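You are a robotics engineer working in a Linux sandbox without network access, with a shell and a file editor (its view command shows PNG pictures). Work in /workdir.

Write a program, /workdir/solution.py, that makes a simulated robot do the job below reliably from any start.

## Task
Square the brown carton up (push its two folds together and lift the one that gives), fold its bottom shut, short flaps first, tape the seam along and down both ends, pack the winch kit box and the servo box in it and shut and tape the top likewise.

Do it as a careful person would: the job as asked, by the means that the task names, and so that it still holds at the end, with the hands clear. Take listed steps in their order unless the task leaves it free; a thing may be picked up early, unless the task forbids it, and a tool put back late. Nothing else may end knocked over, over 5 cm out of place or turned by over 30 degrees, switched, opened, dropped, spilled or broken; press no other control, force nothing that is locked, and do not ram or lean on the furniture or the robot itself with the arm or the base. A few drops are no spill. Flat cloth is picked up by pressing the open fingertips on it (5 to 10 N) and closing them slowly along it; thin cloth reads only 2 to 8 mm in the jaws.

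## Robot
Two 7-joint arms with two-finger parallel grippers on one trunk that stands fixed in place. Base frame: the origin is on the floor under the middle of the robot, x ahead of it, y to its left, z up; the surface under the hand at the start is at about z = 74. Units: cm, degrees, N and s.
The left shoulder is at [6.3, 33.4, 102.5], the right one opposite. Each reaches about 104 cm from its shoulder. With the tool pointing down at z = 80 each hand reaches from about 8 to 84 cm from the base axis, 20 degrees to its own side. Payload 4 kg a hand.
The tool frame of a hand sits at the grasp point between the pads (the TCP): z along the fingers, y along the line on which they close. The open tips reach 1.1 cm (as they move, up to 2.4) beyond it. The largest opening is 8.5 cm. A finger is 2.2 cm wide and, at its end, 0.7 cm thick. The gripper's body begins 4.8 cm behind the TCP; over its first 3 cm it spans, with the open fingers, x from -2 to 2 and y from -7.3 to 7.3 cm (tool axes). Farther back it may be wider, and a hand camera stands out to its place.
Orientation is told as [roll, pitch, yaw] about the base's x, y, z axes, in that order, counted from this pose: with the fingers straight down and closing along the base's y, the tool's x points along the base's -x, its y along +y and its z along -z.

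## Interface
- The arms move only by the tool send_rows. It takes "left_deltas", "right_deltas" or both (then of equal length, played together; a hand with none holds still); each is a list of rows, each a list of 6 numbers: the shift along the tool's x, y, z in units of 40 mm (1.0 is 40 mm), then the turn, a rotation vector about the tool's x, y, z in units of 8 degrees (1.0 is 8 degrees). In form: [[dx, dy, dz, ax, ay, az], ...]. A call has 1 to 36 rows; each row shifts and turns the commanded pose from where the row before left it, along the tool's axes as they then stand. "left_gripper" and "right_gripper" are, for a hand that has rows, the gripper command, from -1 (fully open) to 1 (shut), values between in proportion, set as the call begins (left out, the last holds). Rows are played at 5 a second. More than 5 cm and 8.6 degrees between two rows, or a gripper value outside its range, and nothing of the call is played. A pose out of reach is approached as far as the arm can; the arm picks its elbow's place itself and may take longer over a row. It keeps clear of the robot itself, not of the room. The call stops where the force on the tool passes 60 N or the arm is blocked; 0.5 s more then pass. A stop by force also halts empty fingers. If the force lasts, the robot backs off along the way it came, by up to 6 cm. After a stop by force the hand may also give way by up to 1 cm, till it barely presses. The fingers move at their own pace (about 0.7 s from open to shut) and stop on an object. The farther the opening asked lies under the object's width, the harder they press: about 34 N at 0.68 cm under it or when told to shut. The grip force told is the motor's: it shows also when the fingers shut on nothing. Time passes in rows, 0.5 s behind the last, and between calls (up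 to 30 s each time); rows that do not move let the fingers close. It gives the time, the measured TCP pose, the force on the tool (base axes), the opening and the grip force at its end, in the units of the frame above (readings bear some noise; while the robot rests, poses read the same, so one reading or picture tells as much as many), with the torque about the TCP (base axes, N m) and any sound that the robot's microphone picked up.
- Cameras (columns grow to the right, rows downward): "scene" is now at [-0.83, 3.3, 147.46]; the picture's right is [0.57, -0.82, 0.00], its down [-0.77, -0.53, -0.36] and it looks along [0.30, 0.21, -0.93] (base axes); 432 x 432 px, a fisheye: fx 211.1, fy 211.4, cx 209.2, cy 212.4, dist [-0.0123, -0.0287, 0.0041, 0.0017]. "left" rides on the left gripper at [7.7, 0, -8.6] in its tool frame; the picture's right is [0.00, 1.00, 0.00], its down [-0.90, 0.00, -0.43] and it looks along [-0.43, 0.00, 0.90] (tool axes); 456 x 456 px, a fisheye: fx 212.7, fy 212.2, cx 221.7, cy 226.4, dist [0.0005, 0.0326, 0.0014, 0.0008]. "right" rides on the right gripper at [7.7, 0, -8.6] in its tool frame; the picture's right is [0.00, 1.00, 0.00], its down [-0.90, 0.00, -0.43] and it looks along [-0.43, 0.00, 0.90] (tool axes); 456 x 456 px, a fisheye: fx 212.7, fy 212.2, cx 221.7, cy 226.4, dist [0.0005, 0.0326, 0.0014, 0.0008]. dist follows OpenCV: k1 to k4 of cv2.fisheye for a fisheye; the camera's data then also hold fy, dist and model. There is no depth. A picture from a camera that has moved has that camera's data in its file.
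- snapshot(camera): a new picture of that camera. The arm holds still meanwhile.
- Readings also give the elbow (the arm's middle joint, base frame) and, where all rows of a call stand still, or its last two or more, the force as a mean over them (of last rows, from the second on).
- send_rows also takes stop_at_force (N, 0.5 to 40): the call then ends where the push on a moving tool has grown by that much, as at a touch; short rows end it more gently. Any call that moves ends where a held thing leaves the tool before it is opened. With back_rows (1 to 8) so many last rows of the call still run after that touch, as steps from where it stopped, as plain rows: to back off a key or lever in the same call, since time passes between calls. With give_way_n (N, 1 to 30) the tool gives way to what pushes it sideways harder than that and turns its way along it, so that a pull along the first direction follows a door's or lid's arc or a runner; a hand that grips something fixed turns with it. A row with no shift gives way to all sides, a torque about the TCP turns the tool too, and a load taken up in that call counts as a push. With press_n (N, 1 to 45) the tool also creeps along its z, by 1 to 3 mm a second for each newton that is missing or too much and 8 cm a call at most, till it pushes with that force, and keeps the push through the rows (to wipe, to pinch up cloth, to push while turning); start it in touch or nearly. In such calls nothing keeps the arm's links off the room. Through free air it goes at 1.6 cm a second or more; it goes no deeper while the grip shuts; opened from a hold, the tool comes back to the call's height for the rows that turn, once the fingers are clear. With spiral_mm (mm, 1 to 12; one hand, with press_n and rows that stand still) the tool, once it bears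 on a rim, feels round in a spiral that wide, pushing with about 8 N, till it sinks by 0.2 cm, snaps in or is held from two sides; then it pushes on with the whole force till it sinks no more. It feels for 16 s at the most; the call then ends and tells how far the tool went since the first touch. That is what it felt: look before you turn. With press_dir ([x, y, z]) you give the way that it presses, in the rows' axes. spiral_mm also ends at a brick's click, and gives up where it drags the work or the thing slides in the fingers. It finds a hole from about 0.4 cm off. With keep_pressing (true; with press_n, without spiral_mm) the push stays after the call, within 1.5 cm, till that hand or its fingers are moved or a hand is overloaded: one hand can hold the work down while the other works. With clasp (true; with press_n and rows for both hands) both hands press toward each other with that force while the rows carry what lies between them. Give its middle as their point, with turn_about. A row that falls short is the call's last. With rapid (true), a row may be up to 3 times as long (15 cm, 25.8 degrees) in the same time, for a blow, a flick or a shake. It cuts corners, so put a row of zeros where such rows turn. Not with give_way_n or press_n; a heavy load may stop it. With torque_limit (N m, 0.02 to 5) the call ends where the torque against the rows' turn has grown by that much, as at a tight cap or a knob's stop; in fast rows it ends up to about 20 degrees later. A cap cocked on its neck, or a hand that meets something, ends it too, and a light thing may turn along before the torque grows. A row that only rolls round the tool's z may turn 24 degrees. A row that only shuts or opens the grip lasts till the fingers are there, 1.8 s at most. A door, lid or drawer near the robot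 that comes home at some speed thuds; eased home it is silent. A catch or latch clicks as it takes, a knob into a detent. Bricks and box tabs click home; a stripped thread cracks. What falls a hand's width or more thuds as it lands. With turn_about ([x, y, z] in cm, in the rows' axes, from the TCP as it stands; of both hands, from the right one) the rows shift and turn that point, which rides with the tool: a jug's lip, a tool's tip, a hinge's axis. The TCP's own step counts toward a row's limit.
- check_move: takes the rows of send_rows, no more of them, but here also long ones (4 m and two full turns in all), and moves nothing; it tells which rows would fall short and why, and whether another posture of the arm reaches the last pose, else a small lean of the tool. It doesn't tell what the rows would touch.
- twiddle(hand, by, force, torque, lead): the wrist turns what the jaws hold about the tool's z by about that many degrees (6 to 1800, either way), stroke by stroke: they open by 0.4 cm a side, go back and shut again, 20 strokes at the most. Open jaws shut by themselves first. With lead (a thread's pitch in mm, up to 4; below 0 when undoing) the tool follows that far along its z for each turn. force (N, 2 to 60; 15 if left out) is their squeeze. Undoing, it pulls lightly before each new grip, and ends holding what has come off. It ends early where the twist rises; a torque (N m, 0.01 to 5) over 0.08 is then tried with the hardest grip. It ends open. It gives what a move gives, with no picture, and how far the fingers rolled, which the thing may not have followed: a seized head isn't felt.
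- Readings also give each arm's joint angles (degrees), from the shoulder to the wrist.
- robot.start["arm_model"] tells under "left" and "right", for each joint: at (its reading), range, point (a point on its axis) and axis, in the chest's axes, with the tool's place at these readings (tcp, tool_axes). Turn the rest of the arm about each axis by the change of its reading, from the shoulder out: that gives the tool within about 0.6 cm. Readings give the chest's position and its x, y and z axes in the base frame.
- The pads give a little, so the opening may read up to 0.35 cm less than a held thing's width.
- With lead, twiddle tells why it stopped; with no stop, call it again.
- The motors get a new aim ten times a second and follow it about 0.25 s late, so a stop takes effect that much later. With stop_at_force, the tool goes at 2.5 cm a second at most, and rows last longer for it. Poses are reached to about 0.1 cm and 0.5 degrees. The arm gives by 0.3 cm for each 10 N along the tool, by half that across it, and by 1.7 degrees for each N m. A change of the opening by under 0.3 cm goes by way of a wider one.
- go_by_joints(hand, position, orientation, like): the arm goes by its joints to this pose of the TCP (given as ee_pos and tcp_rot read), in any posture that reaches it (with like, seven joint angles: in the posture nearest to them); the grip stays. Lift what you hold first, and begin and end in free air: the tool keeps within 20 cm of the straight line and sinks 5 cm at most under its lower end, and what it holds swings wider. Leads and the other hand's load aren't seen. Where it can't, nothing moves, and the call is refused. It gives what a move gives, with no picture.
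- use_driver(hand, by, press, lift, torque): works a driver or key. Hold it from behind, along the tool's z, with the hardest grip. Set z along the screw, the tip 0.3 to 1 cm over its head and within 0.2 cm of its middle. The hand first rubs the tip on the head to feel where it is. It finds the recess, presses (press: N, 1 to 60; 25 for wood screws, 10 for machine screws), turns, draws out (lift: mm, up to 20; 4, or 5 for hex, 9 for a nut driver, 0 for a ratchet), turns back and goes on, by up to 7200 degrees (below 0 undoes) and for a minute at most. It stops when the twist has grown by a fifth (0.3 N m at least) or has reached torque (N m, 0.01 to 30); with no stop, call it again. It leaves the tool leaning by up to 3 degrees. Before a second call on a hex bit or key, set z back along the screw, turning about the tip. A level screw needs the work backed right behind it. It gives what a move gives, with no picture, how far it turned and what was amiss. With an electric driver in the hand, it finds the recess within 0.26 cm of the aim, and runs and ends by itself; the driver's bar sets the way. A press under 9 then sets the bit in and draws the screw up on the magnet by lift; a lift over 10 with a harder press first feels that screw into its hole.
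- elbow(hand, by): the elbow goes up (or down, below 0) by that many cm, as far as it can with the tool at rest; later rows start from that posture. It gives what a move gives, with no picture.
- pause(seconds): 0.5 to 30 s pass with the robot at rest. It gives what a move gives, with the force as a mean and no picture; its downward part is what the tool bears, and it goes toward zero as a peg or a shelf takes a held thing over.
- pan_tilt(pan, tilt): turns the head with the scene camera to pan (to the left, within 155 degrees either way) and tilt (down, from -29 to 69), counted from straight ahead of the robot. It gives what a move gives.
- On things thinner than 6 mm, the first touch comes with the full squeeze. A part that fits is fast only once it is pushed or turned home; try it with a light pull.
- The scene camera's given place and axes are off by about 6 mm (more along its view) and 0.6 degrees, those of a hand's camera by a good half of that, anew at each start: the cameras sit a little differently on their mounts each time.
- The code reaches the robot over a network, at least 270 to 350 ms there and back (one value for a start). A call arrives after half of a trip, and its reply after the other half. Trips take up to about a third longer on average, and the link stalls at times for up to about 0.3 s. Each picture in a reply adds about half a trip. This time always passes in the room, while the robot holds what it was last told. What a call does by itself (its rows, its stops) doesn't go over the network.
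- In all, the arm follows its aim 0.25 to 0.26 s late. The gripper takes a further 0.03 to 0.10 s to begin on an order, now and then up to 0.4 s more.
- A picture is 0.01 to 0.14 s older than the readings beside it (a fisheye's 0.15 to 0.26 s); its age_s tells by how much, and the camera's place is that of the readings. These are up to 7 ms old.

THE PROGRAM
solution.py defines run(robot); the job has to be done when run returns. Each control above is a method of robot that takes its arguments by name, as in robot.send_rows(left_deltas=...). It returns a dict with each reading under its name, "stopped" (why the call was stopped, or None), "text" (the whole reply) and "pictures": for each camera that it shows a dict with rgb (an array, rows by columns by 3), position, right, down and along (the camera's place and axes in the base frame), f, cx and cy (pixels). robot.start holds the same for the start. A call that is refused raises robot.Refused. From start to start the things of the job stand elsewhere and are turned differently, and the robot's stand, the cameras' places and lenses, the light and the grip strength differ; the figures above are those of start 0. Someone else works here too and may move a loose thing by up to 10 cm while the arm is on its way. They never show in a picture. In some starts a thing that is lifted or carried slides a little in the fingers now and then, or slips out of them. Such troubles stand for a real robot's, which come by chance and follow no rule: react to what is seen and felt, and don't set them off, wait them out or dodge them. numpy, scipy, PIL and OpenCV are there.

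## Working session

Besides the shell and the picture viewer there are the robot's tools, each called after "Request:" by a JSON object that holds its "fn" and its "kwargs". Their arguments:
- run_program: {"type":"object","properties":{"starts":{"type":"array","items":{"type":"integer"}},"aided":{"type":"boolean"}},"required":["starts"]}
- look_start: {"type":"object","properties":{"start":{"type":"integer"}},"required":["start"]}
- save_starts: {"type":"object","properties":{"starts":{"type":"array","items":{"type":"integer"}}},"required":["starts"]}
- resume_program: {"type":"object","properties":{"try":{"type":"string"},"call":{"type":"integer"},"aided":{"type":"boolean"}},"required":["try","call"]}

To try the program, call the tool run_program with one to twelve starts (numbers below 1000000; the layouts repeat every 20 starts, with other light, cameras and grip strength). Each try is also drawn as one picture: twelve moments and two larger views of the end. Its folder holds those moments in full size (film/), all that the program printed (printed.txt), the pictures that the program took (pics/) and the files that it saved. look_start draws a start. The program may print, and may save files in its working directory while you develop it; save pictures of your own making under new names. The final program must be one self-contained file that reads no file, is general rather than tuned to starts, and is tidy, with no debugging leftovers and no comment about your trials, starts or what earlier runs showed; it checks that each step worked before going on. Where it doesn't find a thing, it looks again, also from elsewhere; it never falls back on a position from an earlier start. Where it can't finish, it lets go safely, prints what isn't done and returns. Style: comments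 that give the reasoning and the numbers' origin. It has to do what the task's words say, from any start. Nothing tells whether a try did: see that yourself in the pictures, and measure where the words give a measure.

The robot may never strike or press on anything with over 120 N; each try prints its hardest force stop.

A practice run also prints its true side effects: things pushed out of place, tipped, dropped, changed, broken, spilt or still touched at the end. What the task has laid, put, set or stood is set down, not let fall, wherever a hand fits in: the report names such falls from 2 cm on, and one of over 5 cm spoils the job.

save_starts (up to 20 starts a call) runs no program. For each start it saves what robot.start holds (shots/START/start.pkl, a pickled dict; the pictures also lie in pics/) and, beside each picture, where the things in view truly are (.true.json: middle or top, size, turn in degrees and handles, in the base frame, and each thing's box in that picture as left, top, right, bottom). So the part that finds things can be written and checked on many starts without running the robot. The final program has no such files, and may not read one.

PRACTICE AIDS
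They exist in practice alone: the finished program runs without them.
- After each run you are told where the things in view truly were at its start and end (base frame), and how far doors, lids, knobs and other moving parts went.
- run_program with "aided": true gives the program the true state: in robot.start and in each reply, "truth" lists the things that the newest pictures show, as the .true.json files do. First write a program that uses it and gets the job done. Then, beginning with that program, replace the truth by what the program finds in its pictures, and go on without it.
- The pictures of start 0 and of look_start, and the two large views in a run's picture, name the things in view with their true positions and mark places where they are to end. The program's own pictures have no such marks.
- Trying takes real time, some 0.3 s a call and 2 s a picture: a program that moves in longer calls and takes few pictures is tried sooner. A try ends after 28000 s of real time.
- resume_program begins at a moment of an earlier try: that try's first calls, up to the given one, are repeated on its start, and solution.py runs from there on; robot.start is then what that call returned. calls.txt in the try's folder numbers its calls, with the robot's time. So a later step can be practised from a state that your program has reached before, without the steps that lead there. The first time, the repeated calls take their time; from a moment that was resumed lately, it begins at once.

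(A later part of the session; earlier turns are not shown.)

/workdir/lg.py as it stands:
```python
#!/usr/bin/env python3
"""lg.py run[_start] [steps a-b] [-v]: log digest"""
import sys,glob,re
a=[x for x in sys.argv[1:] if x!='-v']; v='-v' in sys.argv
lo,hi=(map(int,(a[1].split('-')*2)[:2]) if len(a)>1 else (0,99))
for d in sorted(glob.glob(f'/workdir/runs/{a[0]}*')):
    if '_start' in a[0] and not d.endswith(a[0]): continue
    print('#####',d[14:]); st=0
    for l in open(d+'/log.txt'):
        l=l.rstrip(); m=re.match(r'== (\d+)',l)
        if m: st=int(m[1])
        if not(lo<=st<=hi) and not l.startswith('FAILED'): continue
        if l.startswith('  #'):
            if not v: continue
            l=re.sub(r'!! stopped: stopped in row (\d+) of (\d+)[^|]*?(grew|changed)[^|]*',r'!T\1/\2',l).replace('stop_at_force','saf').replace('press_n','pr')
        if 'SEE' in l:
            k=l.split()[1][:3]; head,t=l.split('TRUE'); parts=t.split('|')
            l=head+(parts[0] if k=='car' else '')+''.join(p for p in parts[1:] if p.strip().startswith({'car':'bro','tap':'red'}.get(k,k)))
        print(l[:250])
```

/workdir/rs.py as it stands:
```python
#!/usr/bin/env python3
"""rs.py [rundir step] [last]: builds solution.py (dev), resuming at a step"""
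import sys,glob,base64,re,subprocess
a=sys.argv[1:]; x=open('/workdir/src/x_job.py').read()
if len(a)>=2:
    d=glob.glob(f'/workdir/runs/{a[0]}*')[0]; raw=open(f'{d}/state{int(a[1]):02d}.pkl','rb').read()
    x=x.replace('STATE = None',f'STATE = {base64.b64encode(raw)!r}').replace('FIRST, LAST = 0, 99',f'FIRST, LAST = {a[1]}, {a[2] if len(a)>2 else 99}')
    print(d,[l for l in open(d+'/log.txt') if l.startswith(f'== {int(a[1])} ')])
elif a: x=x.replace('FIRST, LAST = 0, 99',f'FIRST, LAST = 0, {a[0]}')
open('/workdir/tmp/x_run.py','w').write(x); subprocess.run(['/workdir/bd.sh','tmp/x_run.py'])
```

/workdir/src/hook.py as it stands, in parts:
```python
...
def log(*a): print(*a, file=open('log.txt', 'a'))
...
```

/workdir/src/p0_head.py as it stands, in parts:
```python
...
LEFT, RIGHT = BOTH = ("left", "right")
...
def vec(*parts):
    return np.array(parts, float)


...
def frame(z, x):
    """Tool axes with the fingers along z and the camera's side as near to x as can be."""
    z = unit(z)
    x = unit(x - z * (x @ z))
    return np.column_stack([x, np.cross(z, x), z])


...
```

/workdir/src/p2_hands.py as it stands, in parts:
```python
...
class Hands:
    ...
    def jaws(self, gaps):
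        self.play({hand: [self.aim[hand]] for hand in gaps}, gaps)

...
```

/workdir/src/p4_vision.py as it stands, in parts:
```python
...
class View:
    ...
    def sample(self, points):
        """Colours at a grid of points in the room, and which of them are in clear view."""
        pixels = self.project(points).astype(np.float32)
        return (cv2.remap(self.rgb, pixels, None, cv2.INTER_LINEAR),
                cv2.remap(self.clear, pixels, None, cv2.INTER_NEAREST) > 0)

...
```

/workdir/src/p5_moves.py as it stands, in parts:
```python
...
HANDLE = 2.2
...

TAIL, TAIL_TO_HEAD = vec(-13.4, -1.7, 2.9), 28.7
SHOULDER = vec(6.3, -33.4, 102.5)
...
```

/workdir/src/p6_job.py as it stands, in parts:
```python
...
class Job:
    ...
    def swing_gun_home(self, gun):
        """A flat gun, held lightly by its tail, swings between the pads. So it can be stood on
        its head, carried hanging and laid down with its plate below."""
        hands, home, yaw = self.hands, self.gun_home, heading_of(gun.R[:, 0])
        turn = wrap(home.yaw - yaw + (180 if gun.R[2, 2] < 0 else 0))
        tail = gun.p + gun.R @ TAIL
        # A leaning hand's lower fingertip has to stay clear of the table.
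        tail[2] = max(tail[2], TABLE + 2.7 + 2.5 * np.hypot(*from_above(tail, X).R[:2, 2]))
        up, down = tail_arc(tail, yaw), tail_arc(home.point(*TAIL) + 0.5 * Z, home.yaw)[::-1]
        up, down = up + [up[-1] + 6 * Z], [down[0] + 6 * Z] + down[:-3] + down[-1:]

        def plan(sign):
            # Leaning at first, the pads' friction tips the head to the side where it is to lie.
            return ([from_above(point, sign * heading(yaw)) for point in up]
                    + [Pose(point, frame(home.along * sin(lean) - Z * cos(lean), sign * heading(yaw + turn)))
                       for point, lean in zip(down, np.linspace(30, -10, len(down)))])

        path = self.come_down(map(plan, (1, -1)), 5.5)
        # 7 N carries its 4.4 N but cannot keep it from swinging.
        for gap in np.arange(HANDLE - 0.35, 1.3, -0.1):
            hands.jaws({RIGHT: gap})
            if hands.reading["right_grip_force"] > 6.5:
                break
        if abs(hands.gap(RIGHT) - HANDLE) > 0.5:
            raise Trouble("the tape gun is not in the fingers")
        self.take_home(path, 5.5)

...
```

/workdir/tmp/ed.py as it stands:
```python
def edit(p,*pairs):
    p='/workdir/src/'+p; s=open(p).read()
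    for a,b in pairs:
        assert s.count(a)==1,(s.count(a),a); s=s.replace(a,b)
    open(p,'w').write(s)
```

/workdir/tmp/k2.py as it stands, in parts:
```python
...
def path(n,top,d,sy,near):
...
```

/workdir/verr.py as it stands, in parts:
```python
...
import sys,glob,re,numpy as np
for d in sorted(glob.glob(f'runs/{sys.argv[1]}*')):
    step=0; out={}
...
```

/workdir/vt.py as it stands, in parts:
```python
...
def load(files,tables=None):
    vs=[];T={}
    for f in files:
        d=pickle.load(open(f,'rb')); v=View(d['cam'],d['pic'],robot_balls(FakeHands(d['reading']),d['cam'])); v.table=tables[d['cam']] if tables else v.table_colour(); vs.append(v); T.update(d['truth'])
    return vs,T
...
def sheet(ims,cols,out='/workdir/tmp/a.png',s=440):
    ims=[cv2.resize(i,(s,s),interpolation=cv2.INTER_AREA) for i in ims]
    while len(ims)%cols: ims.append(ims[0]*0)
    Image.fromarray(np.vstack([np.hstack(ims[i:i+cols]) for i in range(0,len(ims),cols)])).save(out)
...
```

```bash
cd /workdir && python3 - <<'E'
import sys,re; sys.path.insert(0,'tmp')
from ed import edit
edit('p6_job.py',
("""        # 7 N carries its 4.4 N but cannot keep it from swinging.
        for gap in np.arange(HANDLE - 0.35, 1.3, -0.1):
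            hands.jaws({RIGHT: gap})
            if hands.reading["right_grip_force"] > 6.5:
                break
        if abs(hands.gap(RIGHT) - HANDLE) > 0.5:
""","""        # This gives some 14 N, which carries its 4.4 N but cannot keep it from swinging.
        hands.jaws({RIGHT: HANDLE - 0.45})
        if not HANDLE - 0.25 < hands.gap(RIGHT) < HANDLE + 1.3:
"""),
("np.linspace(30, -10, len(down))","np.linspace(40, -10, len(down))"))
edit('p5_moves.py',("vec(-13.4, -1.7, 2.9), 28.7","vec(-12.8, -1.7, 2.9), 28.1"))
E
./rs.py
```

```text
checked
```

Request:
{"fn": "run_program", "kwargs": {"starts": [40,50,58,47], "aided": true}}

```text
start 40: the program ran to its end; ended at 884 s after 389 calls; force stops 0; side effects: none; picture: runs/070_start40/film.png
truly, at the start (base frame, cm): brown carton middle [58.1, 0.0, 74.2], turned -113.0 degrees; winch kit box middle [68.1, 20.4, 76.2], turned -49.0 degrees; brown carton inside top [54.0, 1.8, 81.8], turned -113.0 degrees; servo box middle [49.6, 26.9, 75.8], turned -49.0 degrees; brown carton back wall middle [52.3, -13.8, 75.1], turned to 178.0 degrees (shut 90.0, open 0.0); brown carton back bottom flap middle [44.1, -10.3, 75.1], turned to 0.0 degrees (shut 90.0, open 0.0); brown carton back top flap middle [60.4, -17.2, 75.1], turned to 0.0 degrees (shut 90.0, open 0.0); brown carton left wall middle [59.5, 3.3, 74.8], turned to 2.0 degrees (shut 90.0, open 0.0); brown carton front bottom flap middle [49.9, 3.5, 74.2], turned to 0.0 degrees (shut 90.0, open 0.0); brown carton front top flap middle [66.3, -3.4, 74.2], turned to 0.0 degrees (shut 90.0, open 0.0); brown carton left bottom flap middle [51.7, 6.6, 74.8], turned to 0.0 degrees (shut 90.0, open 0.0); brown carton left top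 flap middle [67.3, 0.0, 74.8], turned to 0.0 degrees (shut 90.0, open 0.0); red tape gun middle [54.3, -36.1, 76.9], turned -14.0 degrees; carton leaflet middle [88.0, -19.4, 87.3], turned -88.0 degrees; teal club t-shirt middle [85.1, 33.1, 77.8]
truly, at the end (base frame, cm): brown carton middle [46.2, -19.7, 79.2], turned -175.0 degrees; brown carton front top flap middle [45.9, -15.9, 84.3], turned to 90.3 degrees (shut 90.0, open 0.0); brown carton back top flap middle [44.9, -8.2, 84.3], turned to 90.3 degrees (shut 90.0, open 0.0); brown carton back wall middle [44.6, -4.4, 79.2], turned to 91.1 degrees (shut 90.0, open 0.0); red tape gun middle [55.1, -36.2, 76.9], turned -14.0 degrees; brown carton right top flap middle [38.0, -12.6, 83.9], turned to 90.7 degrees (shut 90.0, open 0.0); brown carton right wall middle [34.2, -13.0, 79.2], turned to 88.9 degrees (shut 90.0, open 0.0)
truly, parts that move: brown carton back wall turns from 90 (shut) to 0 (open) degrees: 178 at the start, 45 to 178 on the way, 91.1 at the end; brown carton back bottom flap turns from 90 (shut) to 0 (open) degrees: 0 at the start, -1.5 to 90.5 on the way, 90.2 at the end; brown carton back top flap turns from 90 (shut) to 0 (open) degrees: 0 at the start, -6.6 to 90.4 on the way, 90.3 at the end; brown carton left wall turns from 90 (shut) to 0 (open) degrees: 2 at the start, 2 to 135 on the way, 88.9 at the end; brown carton front bottom flap turns from 90 (shut) to 0 (open) degrees: 0 at the start, -1.5 to 90.5 on the way, 90.1 at the end; brown carton front top flap turns from 90 (shut) to 0 (open) degrees: 0 at the start, -6.7 to 90.4 on the way, 90.3 at the end; brown carton left bottom flap turns from 90 (shut) to 0 (open) degrees: 0 at the start, 0 to 169.5 on the way,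 89.7 at the end; brown carton left top flap turns from 90 (shut) to 0 (open) degrees: 0 at the start, 0 to 169.3 on the way, 92.4 at the end

start 50: the program ran to its end; ended at 1078 s after 456 calls; force stops 0; side effects: none; picture: runs/070_start50/film.png
truly, at the start (base frame, cm): brown carton middle [35.5, -1.2, 74.2], turned -66.0 degrees; winch kit box middle [38.3, 20.2, 76.2], turned -20.0 degrees; brown carton inside top [31.4, -3.0, 81.8], turned -66.0 degrees; servo box middle [42.9, 33.4, 75.8], turned -145.0 degrees; teal club t-shirt middle [70.1, 33.2, 77.8]; brown carton back top flap middle [49.6, -11.4, 75.1], turned to 0.0 degrees (shut 90.0, open 0.0); brown carton back wall middle [41.5, -14.9, 75.1], turned to 178.0 degrees (shut 90.0, open 0.0); carton leaflet middle [68.3, -6.6, 87.3], turned -76.0 degrees; brown carton front top flap middle [43.6, 2.4, 74.2], turned to 0.0 degrees (shut 90.0, open 0.0); brown carton left top flap middle [41.9, 5.4, 74.8], turned to 0.0 degrees (shut 90.0, open 0.0); brown carton left wall middle [34.1, 2.1, 74.8], turned to 2.0 degrees (shut 90.0, open 0.0); brown carton back bottom flap middle [33.3, -18.5, 75.1], turned to 0.0 degrees (shut 90.0, open 0.0); brown carton front bottom flap middle [27.3, -4.7, 74.2], turned to 0.0 degrees (shut 90.0, open 0.0); brown carton left bottom flap middle [26.3, -1.3, 74.8], turned to 0.0 degrees (shut 90.0, open 0.0)
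truly, at the end (base frame, cm): brown carton middle [39.0, -21.6, 79.2], turned -176.0 degrees; brown carton back top flap middle [37.8, -10.1, 84.3], turned to 90.4 degrees (shut 90.0, open 0.0); brown carton front top flap middle [38.7, -17.8, 84.3], turned to 90.2 degrees (shut 90.0, open 0.0); brown carton back wall middle [37.5, -6.3, 79.2], turned to 91.8 degrees (shut 90.0, open 0.0); red tape gun middle [43.9, -43.1, 76.9], turned -4.0 degrees; brown carton right top flap middle [30.9, -14.3, 83.7], turned to 92.8 degrees (shut 90.0, open 0.0); brown carton right wall middle [27.1, -14.7, 79.2], turned to 88.2 degrees (shut 90.0, open 0.0)
truly, parts that move: brown carton back top flap turns from 90 (shut) to 0 (open) degrees: 0 at the start, -6.8 to 90.4 on the way, 90.4 at the end; brown carton back wall turns from 90 (shut) to 0 (open) degrees: 178 at the start, 45 to 178 on the way, 91.8 at the end; brown carton front top flap turns from 90 (shut) to 0 (open) degrees: 0 at the start, -6.7 to 90.4 on the way, 90.2 at the end; brown carton left top flap turns from 90 (shut) to 0 (open) degrees: 0 at the start, 0 to 169.6 on the way, 92.8 at the end; brown carton left wall turns from 90 (shut) to 0 (open) degrees: 2 at the start, 2 to 135 on the way, 88.2 at the end; brown carton back bottom flap turns from 90 (shut) to 0 (open) degrees: 0 at the start, 0 to 90.5 on the way, 90.1 at the end; brown carton front bottom flap turns from 90 (shut) to 0 (open) degrees: 0 at the start, 0 to 90.4 on the way, 90 at the end; brown carton left bottom flap turns from 90 (shut) to 0 (open) degrees: 0 at the start, 0 to 168.2 on the way, 89.7 at the end

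start 58: the program ran to its end; ended at 927 s after 390 calls; force stops 0; side effects: none; picture: runs/070_start58/film.png
truly, at the start (base frame, cm): brown carton middle [38.5, -9.9, 74.2], turned -95.0 degrees; winch kit box middle [45.1, 20.5, 76.2], turned -33.0 degrees; brown carton inside top [34.1, -9.5, 81.8], turned -95.0 degrees; servo box middle [42.9, 7.8, 75.8], turned -40.0 degrees; carton leaflet middle [69.9, -16.6, 87.3], turned -74.0 degrees; brown carton back top flap middle [46.1, -25.6, 75.1], turned to 0.0 degrees (shut 90.0, open 0.0); brown carton back wall middle [37.2, -24.8, 75.1], turned to 178.0 degrees (shut 90.0, open 0.0); brown carton front top flap middle [47.4, -10.6, 74.2], turned to 0.0 degrees (shut 90.0, open 0.0); brown carton left top flap middle [47.3, -7.1, 74.8], turned to 0.0 degrees (shut 90.0, open 0.0); brown carton left wall middle [38.8, -6.4, 74.8], turned to 2.0 degrees (shut 90.0, open 0.0); brown carton back bottom flap middle [28.4, -24.0, 75.1], turned to 0.0 degrees (shut 90.0, open 0.0); red tape gun middle [42.8, -56.1, 76.9], turned 13.0 degrees; brown carton front bottom flap middle [29.7, -9.1, 74.2], turned to 0.0 degrees (shut 90.0, open 0.0); teal club t-shirt middle [70.1, 23.1, 77.8]; brown carton left bottom flap middle [30.4, -5.6, 74.8], turned to 0.0 degrees (shut 90.0, open 0.0)
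truly, at the end (base frame, cm): brown carton middle [39.2, -21.8, 79.2], turned -175.0 degrees; brown carton front top flap middle [38.9, -18.0, 84.3], turned to 90.3 degrees (shut 90.0, open 0.0); brown carton back top flap middle [37.9, -10.3, 84.3], turned to 90.4 degrees (shut 90.0, open 0.0); brown carton back wall middle [37.6, -6.5, 79.2], turned to 91.6 degrees (shut 90.0, open 0.0); brown carton right top flap middle [31.1, -14.7, 83.7], turned to 93.0 degrees (shut 90.0, open 0.0); red tape gun middle [43.0, -56.2, 76.9], turned 13.0 degrees; brown carton left wall middle [49.6, -13.3, 79.2], turned to 88.4 degrees (shut 90.0, open 0.0); brown carton right wall middle [27.3, -15.0, 79.2], turned to 88.4 degrees (shut 90.0, open 0.0); carton leaflet middle [69.9, -16.6, 87.3], turned -74.0 degrees; teal club t-shirt middle [70.1, 23.1, 77.8]
truly, parts that move: brown carton back top flap turns from 90 (shut) to 0 (open) degrees: 0 at the start, -7.7 to 90.5 on the way, 90.4 at the end; brown carton back wall turns from 90 (shut) to 0 (open) degrees: 178 at the start, 45 to 178 on the way, 91.6 at the end; brown carton front top flap turns from 90 (shut) to 0 (open) degrees: 0 at the start, -7.6 to 90.4 on the way, 90.3 at the end; brown carton left top flap turns from 90 (shut) to 0 (open) degrees: 0 at the start, 0 to 169.3 on the way, 92.7 at the end; brown carton left wall turns from 90 (shut) to 0 (open) degrees: 2 at the start, 2 to 135 on the way, 88.4 at the end; brown carton back bottom flap turns from 90 (shut) to 0 (open) degrees: 0 at the start, 0 to 90.6 on the way, 90.2 at the end; brown carton front bottom flap turns from 90 (shut) to 0 (open) degrees: 0 at the start, 0 to 90.4 on the way, 90 at the end; brown carton left bottom flap turns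 from 90 (shut) to 0 (open) degrees: 0 at the start, 0 to 166.6 on the way, 89.7 at the end

start 47: the program ran to its end; ended at 934 s after 393 calls; force stops 0; side effects: none; picture: runs/070_start47/film.png
truly, at the start (base frame, cm): winch kit box middle [44.0, 14.2, 76.2], turned 142.0 degrees; brown carton inside top [41.8, -5.5, 81.8], turned -103.0 degrees; servo box middle [59.4, 15.8, 75.8], turned 103.0 degrees; brown carton back top flap middle [51.4, -23.1, 75.1], turned to 0.0 degrees (shut 90.0, open 0.0); carton leaflet middle [79.8, -26.3, 87.3], turned -86.0 degrees; brown carton back wall middle [42.7, -21.1, 75.1], turned to 178.0 degrees (shut 90.0, open 0.0); brown carton front top flap middle [54.8, -8.5, 74.2], turned to 0.0 degrees (shut 90.0, open 0.0); red tape gun middle [48.9, -51.4, 76.9], turned 5.0 degrees; brown carton left top flap middle [55.2, -5.0, 74.8], turned to 0.0 degrees (shut 90.0, open 0.0); brown carton back bottom flap middle [34.1, -19.1, 75.1], turned to 0.0 degrees (shut 90.0, open 0.0); brown carton left wall middle [47.0, -3.1, 74.8], turned to 2.0 degrees (shut 90.0, open 0.0); brown carton left bottom flap middle [38.7, -1.1, 74.8], turned to 0.0 degrees (shut 90.0, open 0.0); brown carton front bottom flap middle [37.5, -4.5, 74.2], turned to 0.0 degrees (shut 90.0, open 0.0)
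truly, at the end (base frame, cm): brown carton middle [46.3, -21.9, 79.2], turned -175.0 degrees; brown carton front top flap middle [46.0, -18.1, 84.3], turned to 90.3 degrees (shut 90.0, open 0.0); brown carton back top flap middle [44.9, -10.4, 84.3], turned to 90.4 degrees (shut 90.0, open 0.0); brown carton back wall middle [44.6, -6.6, 79.2], turned to 91.7 degrees (shut 90.0, open 0.0); brown carton right top flap middle [38.1, -14.8, 83.8], turned to 92.3 degrees (shut 90.0, open 0.0); red tape gun middle [48.8, -51.5, 76.9], turned 5.0 degrees; brown carton right wall middle [34.3, -15.2, 79.2], turned to 88.3 degrees (shut 90.0, open 0.0); carton leaflet middle [79.8, -26.3, 87.3], turned -86.0 degrees
truly, parts that move: brown carton back top flap turns from 90 (shut) to 0 (open) degrees: 0 at the start, -7.1 to 90.4 on the way, 90.4 at the end; brown carton back wall turns from 90 (shut) to 0 (open) degrees: 178 at the start, 45 to 178 on the way, 91.7 at the end; brown carton front top flap turns from 90 (shut) to 0 (open) degrees: 0 at the start, -7.1 to 90.4 on the way, 90.3 at the end; brown carton left top flap turns from 90 (shut) to 0 (open) degrees: 0 at the start, 0 to 169 on the way, 92.6 at the end; brown carton back bottom flap turns from 90 (shut) to 0 (open) degrees: 0 at the start, 0 to 90.5 on the way, 90.2 at the end; brown carton left wall turns from 90 (shut) to 0 (open) degrees: 2 at the start, 2 to 135 on the way, 88.3 at the end; brown carton left bottom flap turns from 90 (shut) to 0 (open) degrees: 0 at the start, 0 to 167.3 on the way, 89.7 at the end; brown carton front bottom flap turns from 90 (shut) to 0 (open) degrees: 0 at the start, 0 to 90.4 on the way, 90 at the end
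```

```bash
cd /workdir; cat > dg.sh <<'E'
#!/bin/bash
# digest of a run: step times, troubles, end state
for d in /workdir/runs/$1*; do echo "## ${d##*/}"; awk '/^== [0-9]/{s=$2; printf "%s:%s ", $2, $NF; next} /^PRINT|^FAILED|REFUSED|Error|^== END|heard: .*(thud|crack)/{printf "\n  [%s] %s\n", s, substr($0,1,230)}' $d/log.txt | sed 's/t=//g' | grep -v '^$'; grep -i "force" $d/printed.txt | head -3; done
E
chmod +x dg.sh; ./dg.sh 070
```

```text
## 070_start40
0:0 1:17 2:116 3:159 4:184 5:213 6:234 7:392 8:431 9:450 10:507 
  [10]   #227 529s send15  L[45.4,15.7,99.1] F[0.2,0.1,0.8] g0.01 q[-4,24,-41,92,17,69,8] !! heard: thud | stopped in row 15 (left hand): the held thing left the tool; the commanded pose is now the measured one
  [10] PRINT Trouble: the load slipped out of the hand.
11:597 12:627 13:652 14:679 15:699 
  [15] == END 858 backB=90 backT=90 backW=91 frontB=90 frontT=90 leftB=90 leftT=92 leftW=89 rightB=90 rightT=91 rightW=89 | bro [46.2, -19.7, 79.2] y-175 t90 | red [55.1, -36.2, 76.9] y-14 t0 | win [45.0, -11.2, 76.6] y-85 t0 | ser [45
## 070_start47
0:0 1:29 2:163 3:210 4:244 5:272 6:292 7:454 8:501 9:521 10:576 11:629 12:656 13:690 14:718 15:737 
  [15] == END 907 backB=90 backT=90 backW=92 frontB=90 frontT=90 leftB=90 leftT=93 leftW=88 rightB=92 rightT=92 rightW=88 | bro [46.3, -21.9, 79.2] y-175 t90 | red [48.8, -51.5, 76.9] y5 t0 | win [45.1, -13.8, 76.6] y95 t0 | ser [45.4,
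## 070_start50
0:0 1:28 2:125 3:172 4:197 5:223 6:243 7:402 8:441 9:459 10:512 11:559 12:586 13:619 14:647 15:667 
  [15] PRINT Trouble: the strip of tape is not whole.
  [15] == END 1048 backB=90 backT=90 backW=92 frontB=90 frontT=90 leftB=90 leftT=93 leftW=88 rightB=90 rightT=93 rightW=88 | bro [39.0, -21.6, 79.2] y-176 t90 | red [43.9, -43.1, 76.9] y-4 t0 | win [38.1, -13.3, 76.5] y-87 t0 | ser [38
## 070_start58
0:0 1:29 2:158 3:205 4:229 5:258 6:278 7:443 8:492 9:510 10:562 11:614 12:642 13:672 14:703 15:723 
  [15] == END 897 backB=90 backT=90 backW=92 frontB=90 frontT=90 leftB=90 leftT=93 leftW=88 rightB=92 rightT=93 rightW=88 | bro [39.2, -21.8, 79.2] y-175 t90 | red [43.0, -56.2, 76.9] y13 t0 | win [38.9, -13.8, 76.5] y-84 t0 | ser [38.
```

```bash
cd /workdir && cp -r src old/src_070 && for s in 50 47; do ./lg.py 070_start$s 15 -v | grep -E "R\[" | grep -E "pr=|saf=2.5|heard" | sed 's/ q\[[^]]*\]//' | cut -c1-130 | head -24; echo; done; ls runs/070_start50/*end*
```

```text
  #320 723s send14 saf=2.5 R[52.3,-13.7,99.2] F[1.6,0.0,-4.3] g2.19 !! stopped in row 7 (right hand): the force on the tool change
  #321 727s send14 pr=7 R[51.5,-13.8,99.3] F[5.1,0.2,-4.7] g2.19 !! heard: rip
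  #322 728s send4 pr=7 R[51.9,-13.8,99.8] F[6.9,0.6,-5.8] g2.23
  #323 731s send10 pr=7 R[52.0,-13.7,103.6] F[5.8,-0.2,-3.3] g2.23 !! heard: rip, rip
  #324 733s send6  R[51.9,-13.7,106.3] F[-0.5,-0.7,-4.0] g2.19 !! heard: rip
  #326 738s send14 saf=2.5 R[48.6,-14.1,105.3] F[0.1,-0.1,-4.5] g2.19 !! stopped in row 6 (right hand): the force on the tool chan
  #327 741s send14 pr=8 R[48.6,-14.0,105.0] F[0.0,-0.3,6.0] g2.19
  #328 744s send10 pr=8 R[43.3,-14.7,105.0] F[1.4,0.4,3.4] g2.19 !! heard: rip, rip
  #334 761s send6 pr=8 R[43.3,-14.6,105.0] F[-0.1,-0.6,4.7] g2.19
  #335 764s send10 pr=8 R[37.6,-15.2,105.0] F[0.7,-1.4,5.6] g2.19 !! heard: rip, rip
  #336 767s send10 pr=8 R[32.1,-15.8,105.0] F[-0.5,0.6,3.2] g2.19 !! heard: rip, rip
  #337 770s send10 pr=8 R[26.6,-16.4,105.0] F[-0.5,-0.1,2.9] g2.19
  #342 777s send14 saf=2.5 R[10.4,-18.2,95.2] F[-0.2,0.9,-4.4] g2.19 !! stopped in row 3 (right hand): the force on the tool chang
  #343 781s send14 pr=7 R[10.7,-18.2,95.4] F[-6.4,-2.0,-2.2] g2.19
  #344 784s send8 pr=7 R[10.8,-18.1,92.6] F[-7.3,0.1,-0.7] g2.19
  #345 785s send3 pr=7 R[10.7,-18.2,91.7] F[-6.1,-0.1,-2.5] g2.19
  #346 787s send6 pr=5 R[14.1,-17.7,95.0] F[-2.5,-1.5,-3.2] g2.19
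  #347 788s send3 pr=5 R[15.4,-17.7,96.1] F[-0.5,-0.7,-3.8] g2.19
  #348 790s send2 pr=5 R[17.0,-17.5,96.8] F[-1.8,0.7,-2.9] g2.19 !! heard: snap
  #406 946s send14 saf=2.5 R[52.5,-13.6,99.2] F[0.8,0.8,-3.4] g2.21 !! stopped in row 7 (right hand): the force on the tool change
  #407 949s send14 pr=7 R[51.7,-13.8,99.2] F[7.3,1.3,-3.2] g2.21 !! heard: rip
  #408 951s send4 pr=7 R[52.1,-13.8,99.9] F[7.2,-0.5,-4.5] g2.24 !! heard: rip
  #409 954s send10 pr=7 R[52.3,-13.8,103.6] F[6.5,0.6,-3.6] g2.24 !! heard: rip
  #410 956s send6  R[52.0,-13.7,106.3] F[1.0,-0.4,-3.6] g2.18 !! heard: rip

  #347 800s send14 saf=2.5 R[59.5,-13.8,99.0] F[-0.3,1.1,-3.2] g2.2 !! stopped in row 7 (right hand): the force on the tool change
  #348 804s send14 pr=7 R[58.8,-13.9,99.0] F[5.8,1.1,-4.2] g2.2 !! heard: rip
  #349 806s send5 pr=7 R[59.2,-13.9,100.0] F[7.6,0.9,-4.0] g2.25 !! heard: rip
  #350 809s send10 pr=7 R[59.4,-14.0,103.6] F[5.0,0.4,-1.1] g2.25 !! heard: rip, rip
  #353 816s send14 saf=2.5 R[56.0,-14.3,104.8] F[-0.3,0.4,-3.6] g2.19 !! stopped in row 8 (right hand): the force on the tool chan
  #354 820s send14 pr=8 R[56.0,-14.2,104.8] F[-0.1,-0.7,2.6] g2.19
  #355 822s send10 pr=8 R[50.3,-14.6,104.8] F[0.9,0.1,4.3] g2.19 !! heard: rip, rip
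  #361 836s send6 pr=8 R[50.3,-14.6,104.8] F[0.0,-0.9,2.0] g2.19
  #362 839s send10 pr=8 R[44.9,-15.1,104.8] F[0.8,-1.1,3.7] g2.19 !! heard: rip, rip
  #363 842s send10 pr=8 R[39.4,-15.7,104.8] F[0.5,0.2,3.3] g2.19 !! heard: rip, rip
  #364 845s send10 pr=8 R[33.8,-16.1,104.8] F[1.3,-0.3,4.2] g2.19 !! heard: rip
  #368 853s send14 saf=2.5 R[17.0,-17.6,93.6] F[0.9,-0.3,-4.7] g2.19 !! heard: rip | stopped in row 5 (right hand): the force on t
  #369 856s send14 pr=7 R[17.4,-17.5,93.8] F[-6.4,-1.3,-3.7] g2.19
  #370 859s send8 pr=7 R[17.2,-17.4,91.0] F[-8.1,-0.5,-1.7] g2.19 !! heard: rip, rip
  #371 860s send3 pr=7 R[17.2,-17.5,90.1] F[-7.3,-0.7,-1.4] g2.19
  #372 863s send7 pr=5 R[21.5,-17.2,94.9] F[-2.7,0.0,-3.4] g2.19 !! heard: snap, rip, snap, rip
  #374 868s send14  R[33.7,-15.8,113.2] F[-0.1,0.2,-4.3] g2.19 !! heard: snap

runs/070_start50/v451_end_left.pkl
runs/070_start50/v454_end_left.pkl
```

```bash
cd /workdir && cat > endv.py <<'E'
#!/usr/bin/env python3
"""endv.py RUN: pinhole zooms of both ends and the top at the end of each start"""
import sys; sys.path.insert(0,'/workdir')
from vt import *
ims=[]
for d in sorted(glob.glob(f'runs/{sys.argv[1]}*')):
    fs=sorted(glob.glob(d+'/v*_end_*.pkl'))
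    for f in fs:
        vs,T=load([f]); v=vs[0]; t=T.get('brown carton back wall') or T['brown carton']
        c=vec(*[(T[n]['centre']) for n in ('brown carton back top flap',)][0])*[1,1,0]+vec(0,-3.9,81)
        A=frame(c-v.position,np.cross(c-v.position,Z)).T
        st=(np.arange(400)-200)/200*0.55; rays=np.dstack([*np.meshgrid(st,st),np.ones((400,400))])
        ims.append(v.sample(v.position+rays@A)[0].copy()); cv2.putText(ims[-1],d[-7:],(5,20),0,.6,(255,0,255),2)
sheet(ims,4,s=350)
E
chmod +x endv.py; ./endv.py 070
```

```text
(no output)
```

View /workdir/tmp/a.png

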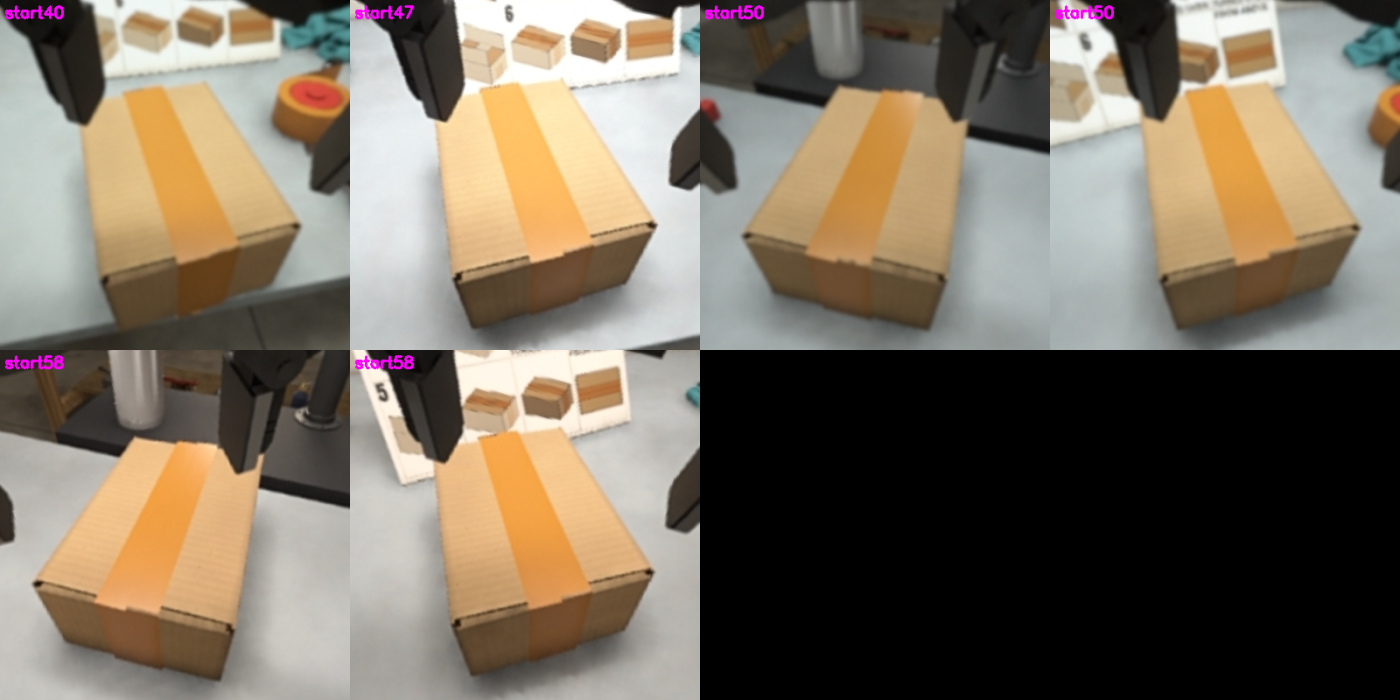

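```bash
cd /workdir && ./lg.py 070_start50 15 -v | grep -E "R\[" | grep -E "pr=|saf=2.5|heard" | sed 's/ q\[[^]]*\]//' | cut -c1-130 | tail -n +25; ls runs/070_start50/v3[5-9]*; for s in 40 47 50 58; do ./lg.py 070_start$s 6-15 -v | grep -E "R\[" | grep -E "pr=|heard" | awk '{n=gsub(/rip/,"r"); m=gsub(/snap/,"S"); printf "%s%s ", n, (m? "S" m:"")} END{print ""}'; done
```

```text
  #412 960s send14 saf=2.5 R[48.9,-14.0,105.2] F[0.2,0.1,-2.7] g2.18 !! stopped in row 7 (right hand): the force on the tool chang
  #413 964s send14 pr=8 R[48.8,-14.0,105.2] F[0.2,-1.0,2.4] g2.18
  #414 967s send10 pr=8 R[43.4,-14.5,105.1] F[1.5,0.2,4.5] g2.18 !! heard: rip, rip
  #420 980s send6 pr=8 R[43.3,-14.5,105.1] F[0.8,-0.1,4.3] g2.18
  #421 982s send10 pr=8 R[37.8,-14.9,105.1] F[1.3,-0.2,3.8] g2.18 !! heard: rip, rip
  #422 985s send10 pr=8 R[32.4,-15.3,105.1] F[1.3,-0.5,4.0] g2.18 !! heard: rip, rip
  #423 988s send10 pr=8 R[26.8,-15.9,105.1] F[-0.4,-0.5,4.1] g2.18 !! heard: rip
  #428 996s send14 saf=2.5 R[10.3,-17.2,95.4] F[0.1,0.2,-3.8] g2.18 !! stopped in row 4 (right hand): the force on the tool change
  #429 999s send14 pr=7 R[10.6,-17.2,95.6] F[-7.1,-1.2,-1.1] g2.18 !! heard: rip
  #430 1002s send8 pr=7 R[10.6,-17.2,92.6] F[-6.7,-1.2,-1.8] g2.18 !! heard: rip, rip
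  #431 1003s send3 pr=7 R[10.6,-17.2,91.9] F[-5.5,0.8,-2.4] g2.18
  #432 1005s send6 pr=5 R[13.9,-16.9,95.3] F[-0.3,0.2,-4.2] g2.18
  #433 1007s send3 pr=5 R[15.5,-16.7,96.4] F[-0.1,-0.5,-3.9] g2.18
  #434 1008s send2 pr=5 R[17.0,-16.6,97.2] F[-4.8,-2.1,-3.0] g2.18 !! heard: snap
runs/070_start50/v360_s15_scene.pkl
runs/070_start50/v361_s15_left.pkl
runs/070_start50/v362_s15_right.pkl
runs/070_start50/v367_s15_scene.pkl
runs/070_start50/v368_s15_left.pkl
runs/070_start50/v369_s15_right.pkl
runs/070_start50/v371_s15_scene.pkl
runs/070_start50/v372_s15_left.pkl
runs/070_start50/v373_s15_right.pkl
runs/070_start50/v375_s15_right.pkl
runs/070_start50/v378_s15_right.pkl
runs/070_start50/v383_s15_scene.pkl
runs/070_start50/v384_s15_right.pkl
runs/070_start50/v386_s15_scene.pkl
runs/070_start50/v387_s15_right.pkl
runs/070_start50/v391_s15_right.pkl
runs/070_start50/v394_s15_scene.pkl
runs/070_start50/v395_s15_left.pkl
runs/070_start50/v399_s15_scene.pkl
1 0 0 2 1 0 2 0 2 1 2 1 0 2 0 0 0 0S1 0 0 0 1 0 0 2 1 0 2 0 2 2 1 1 0 2 0 0 0 0S1 
1 0 2 1 0 2 0 1 2 2 1 2 0 0 0 0S1 0 0 0 1 1 2 0 2 0 2 2 1 1 0 2 0 2S2 0S1 
1 0 2 1 0 2 0 1 2 2 1 0 2 0 0 0S1 0 0 0 1 0 2 1 0 2 0 2 2 0 0 0 0 0 0 0S1 1 1 1 1 0 2 0 2 2 1 1 2 0 0 0 0S1 
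1 0 2 1 0 2 0 1 2 2 1 2 0 0 0 0S1 0 0 0 1 1 2 0 2 0 2 2 1 1 0 2 1S1 0 0 0S1 
```

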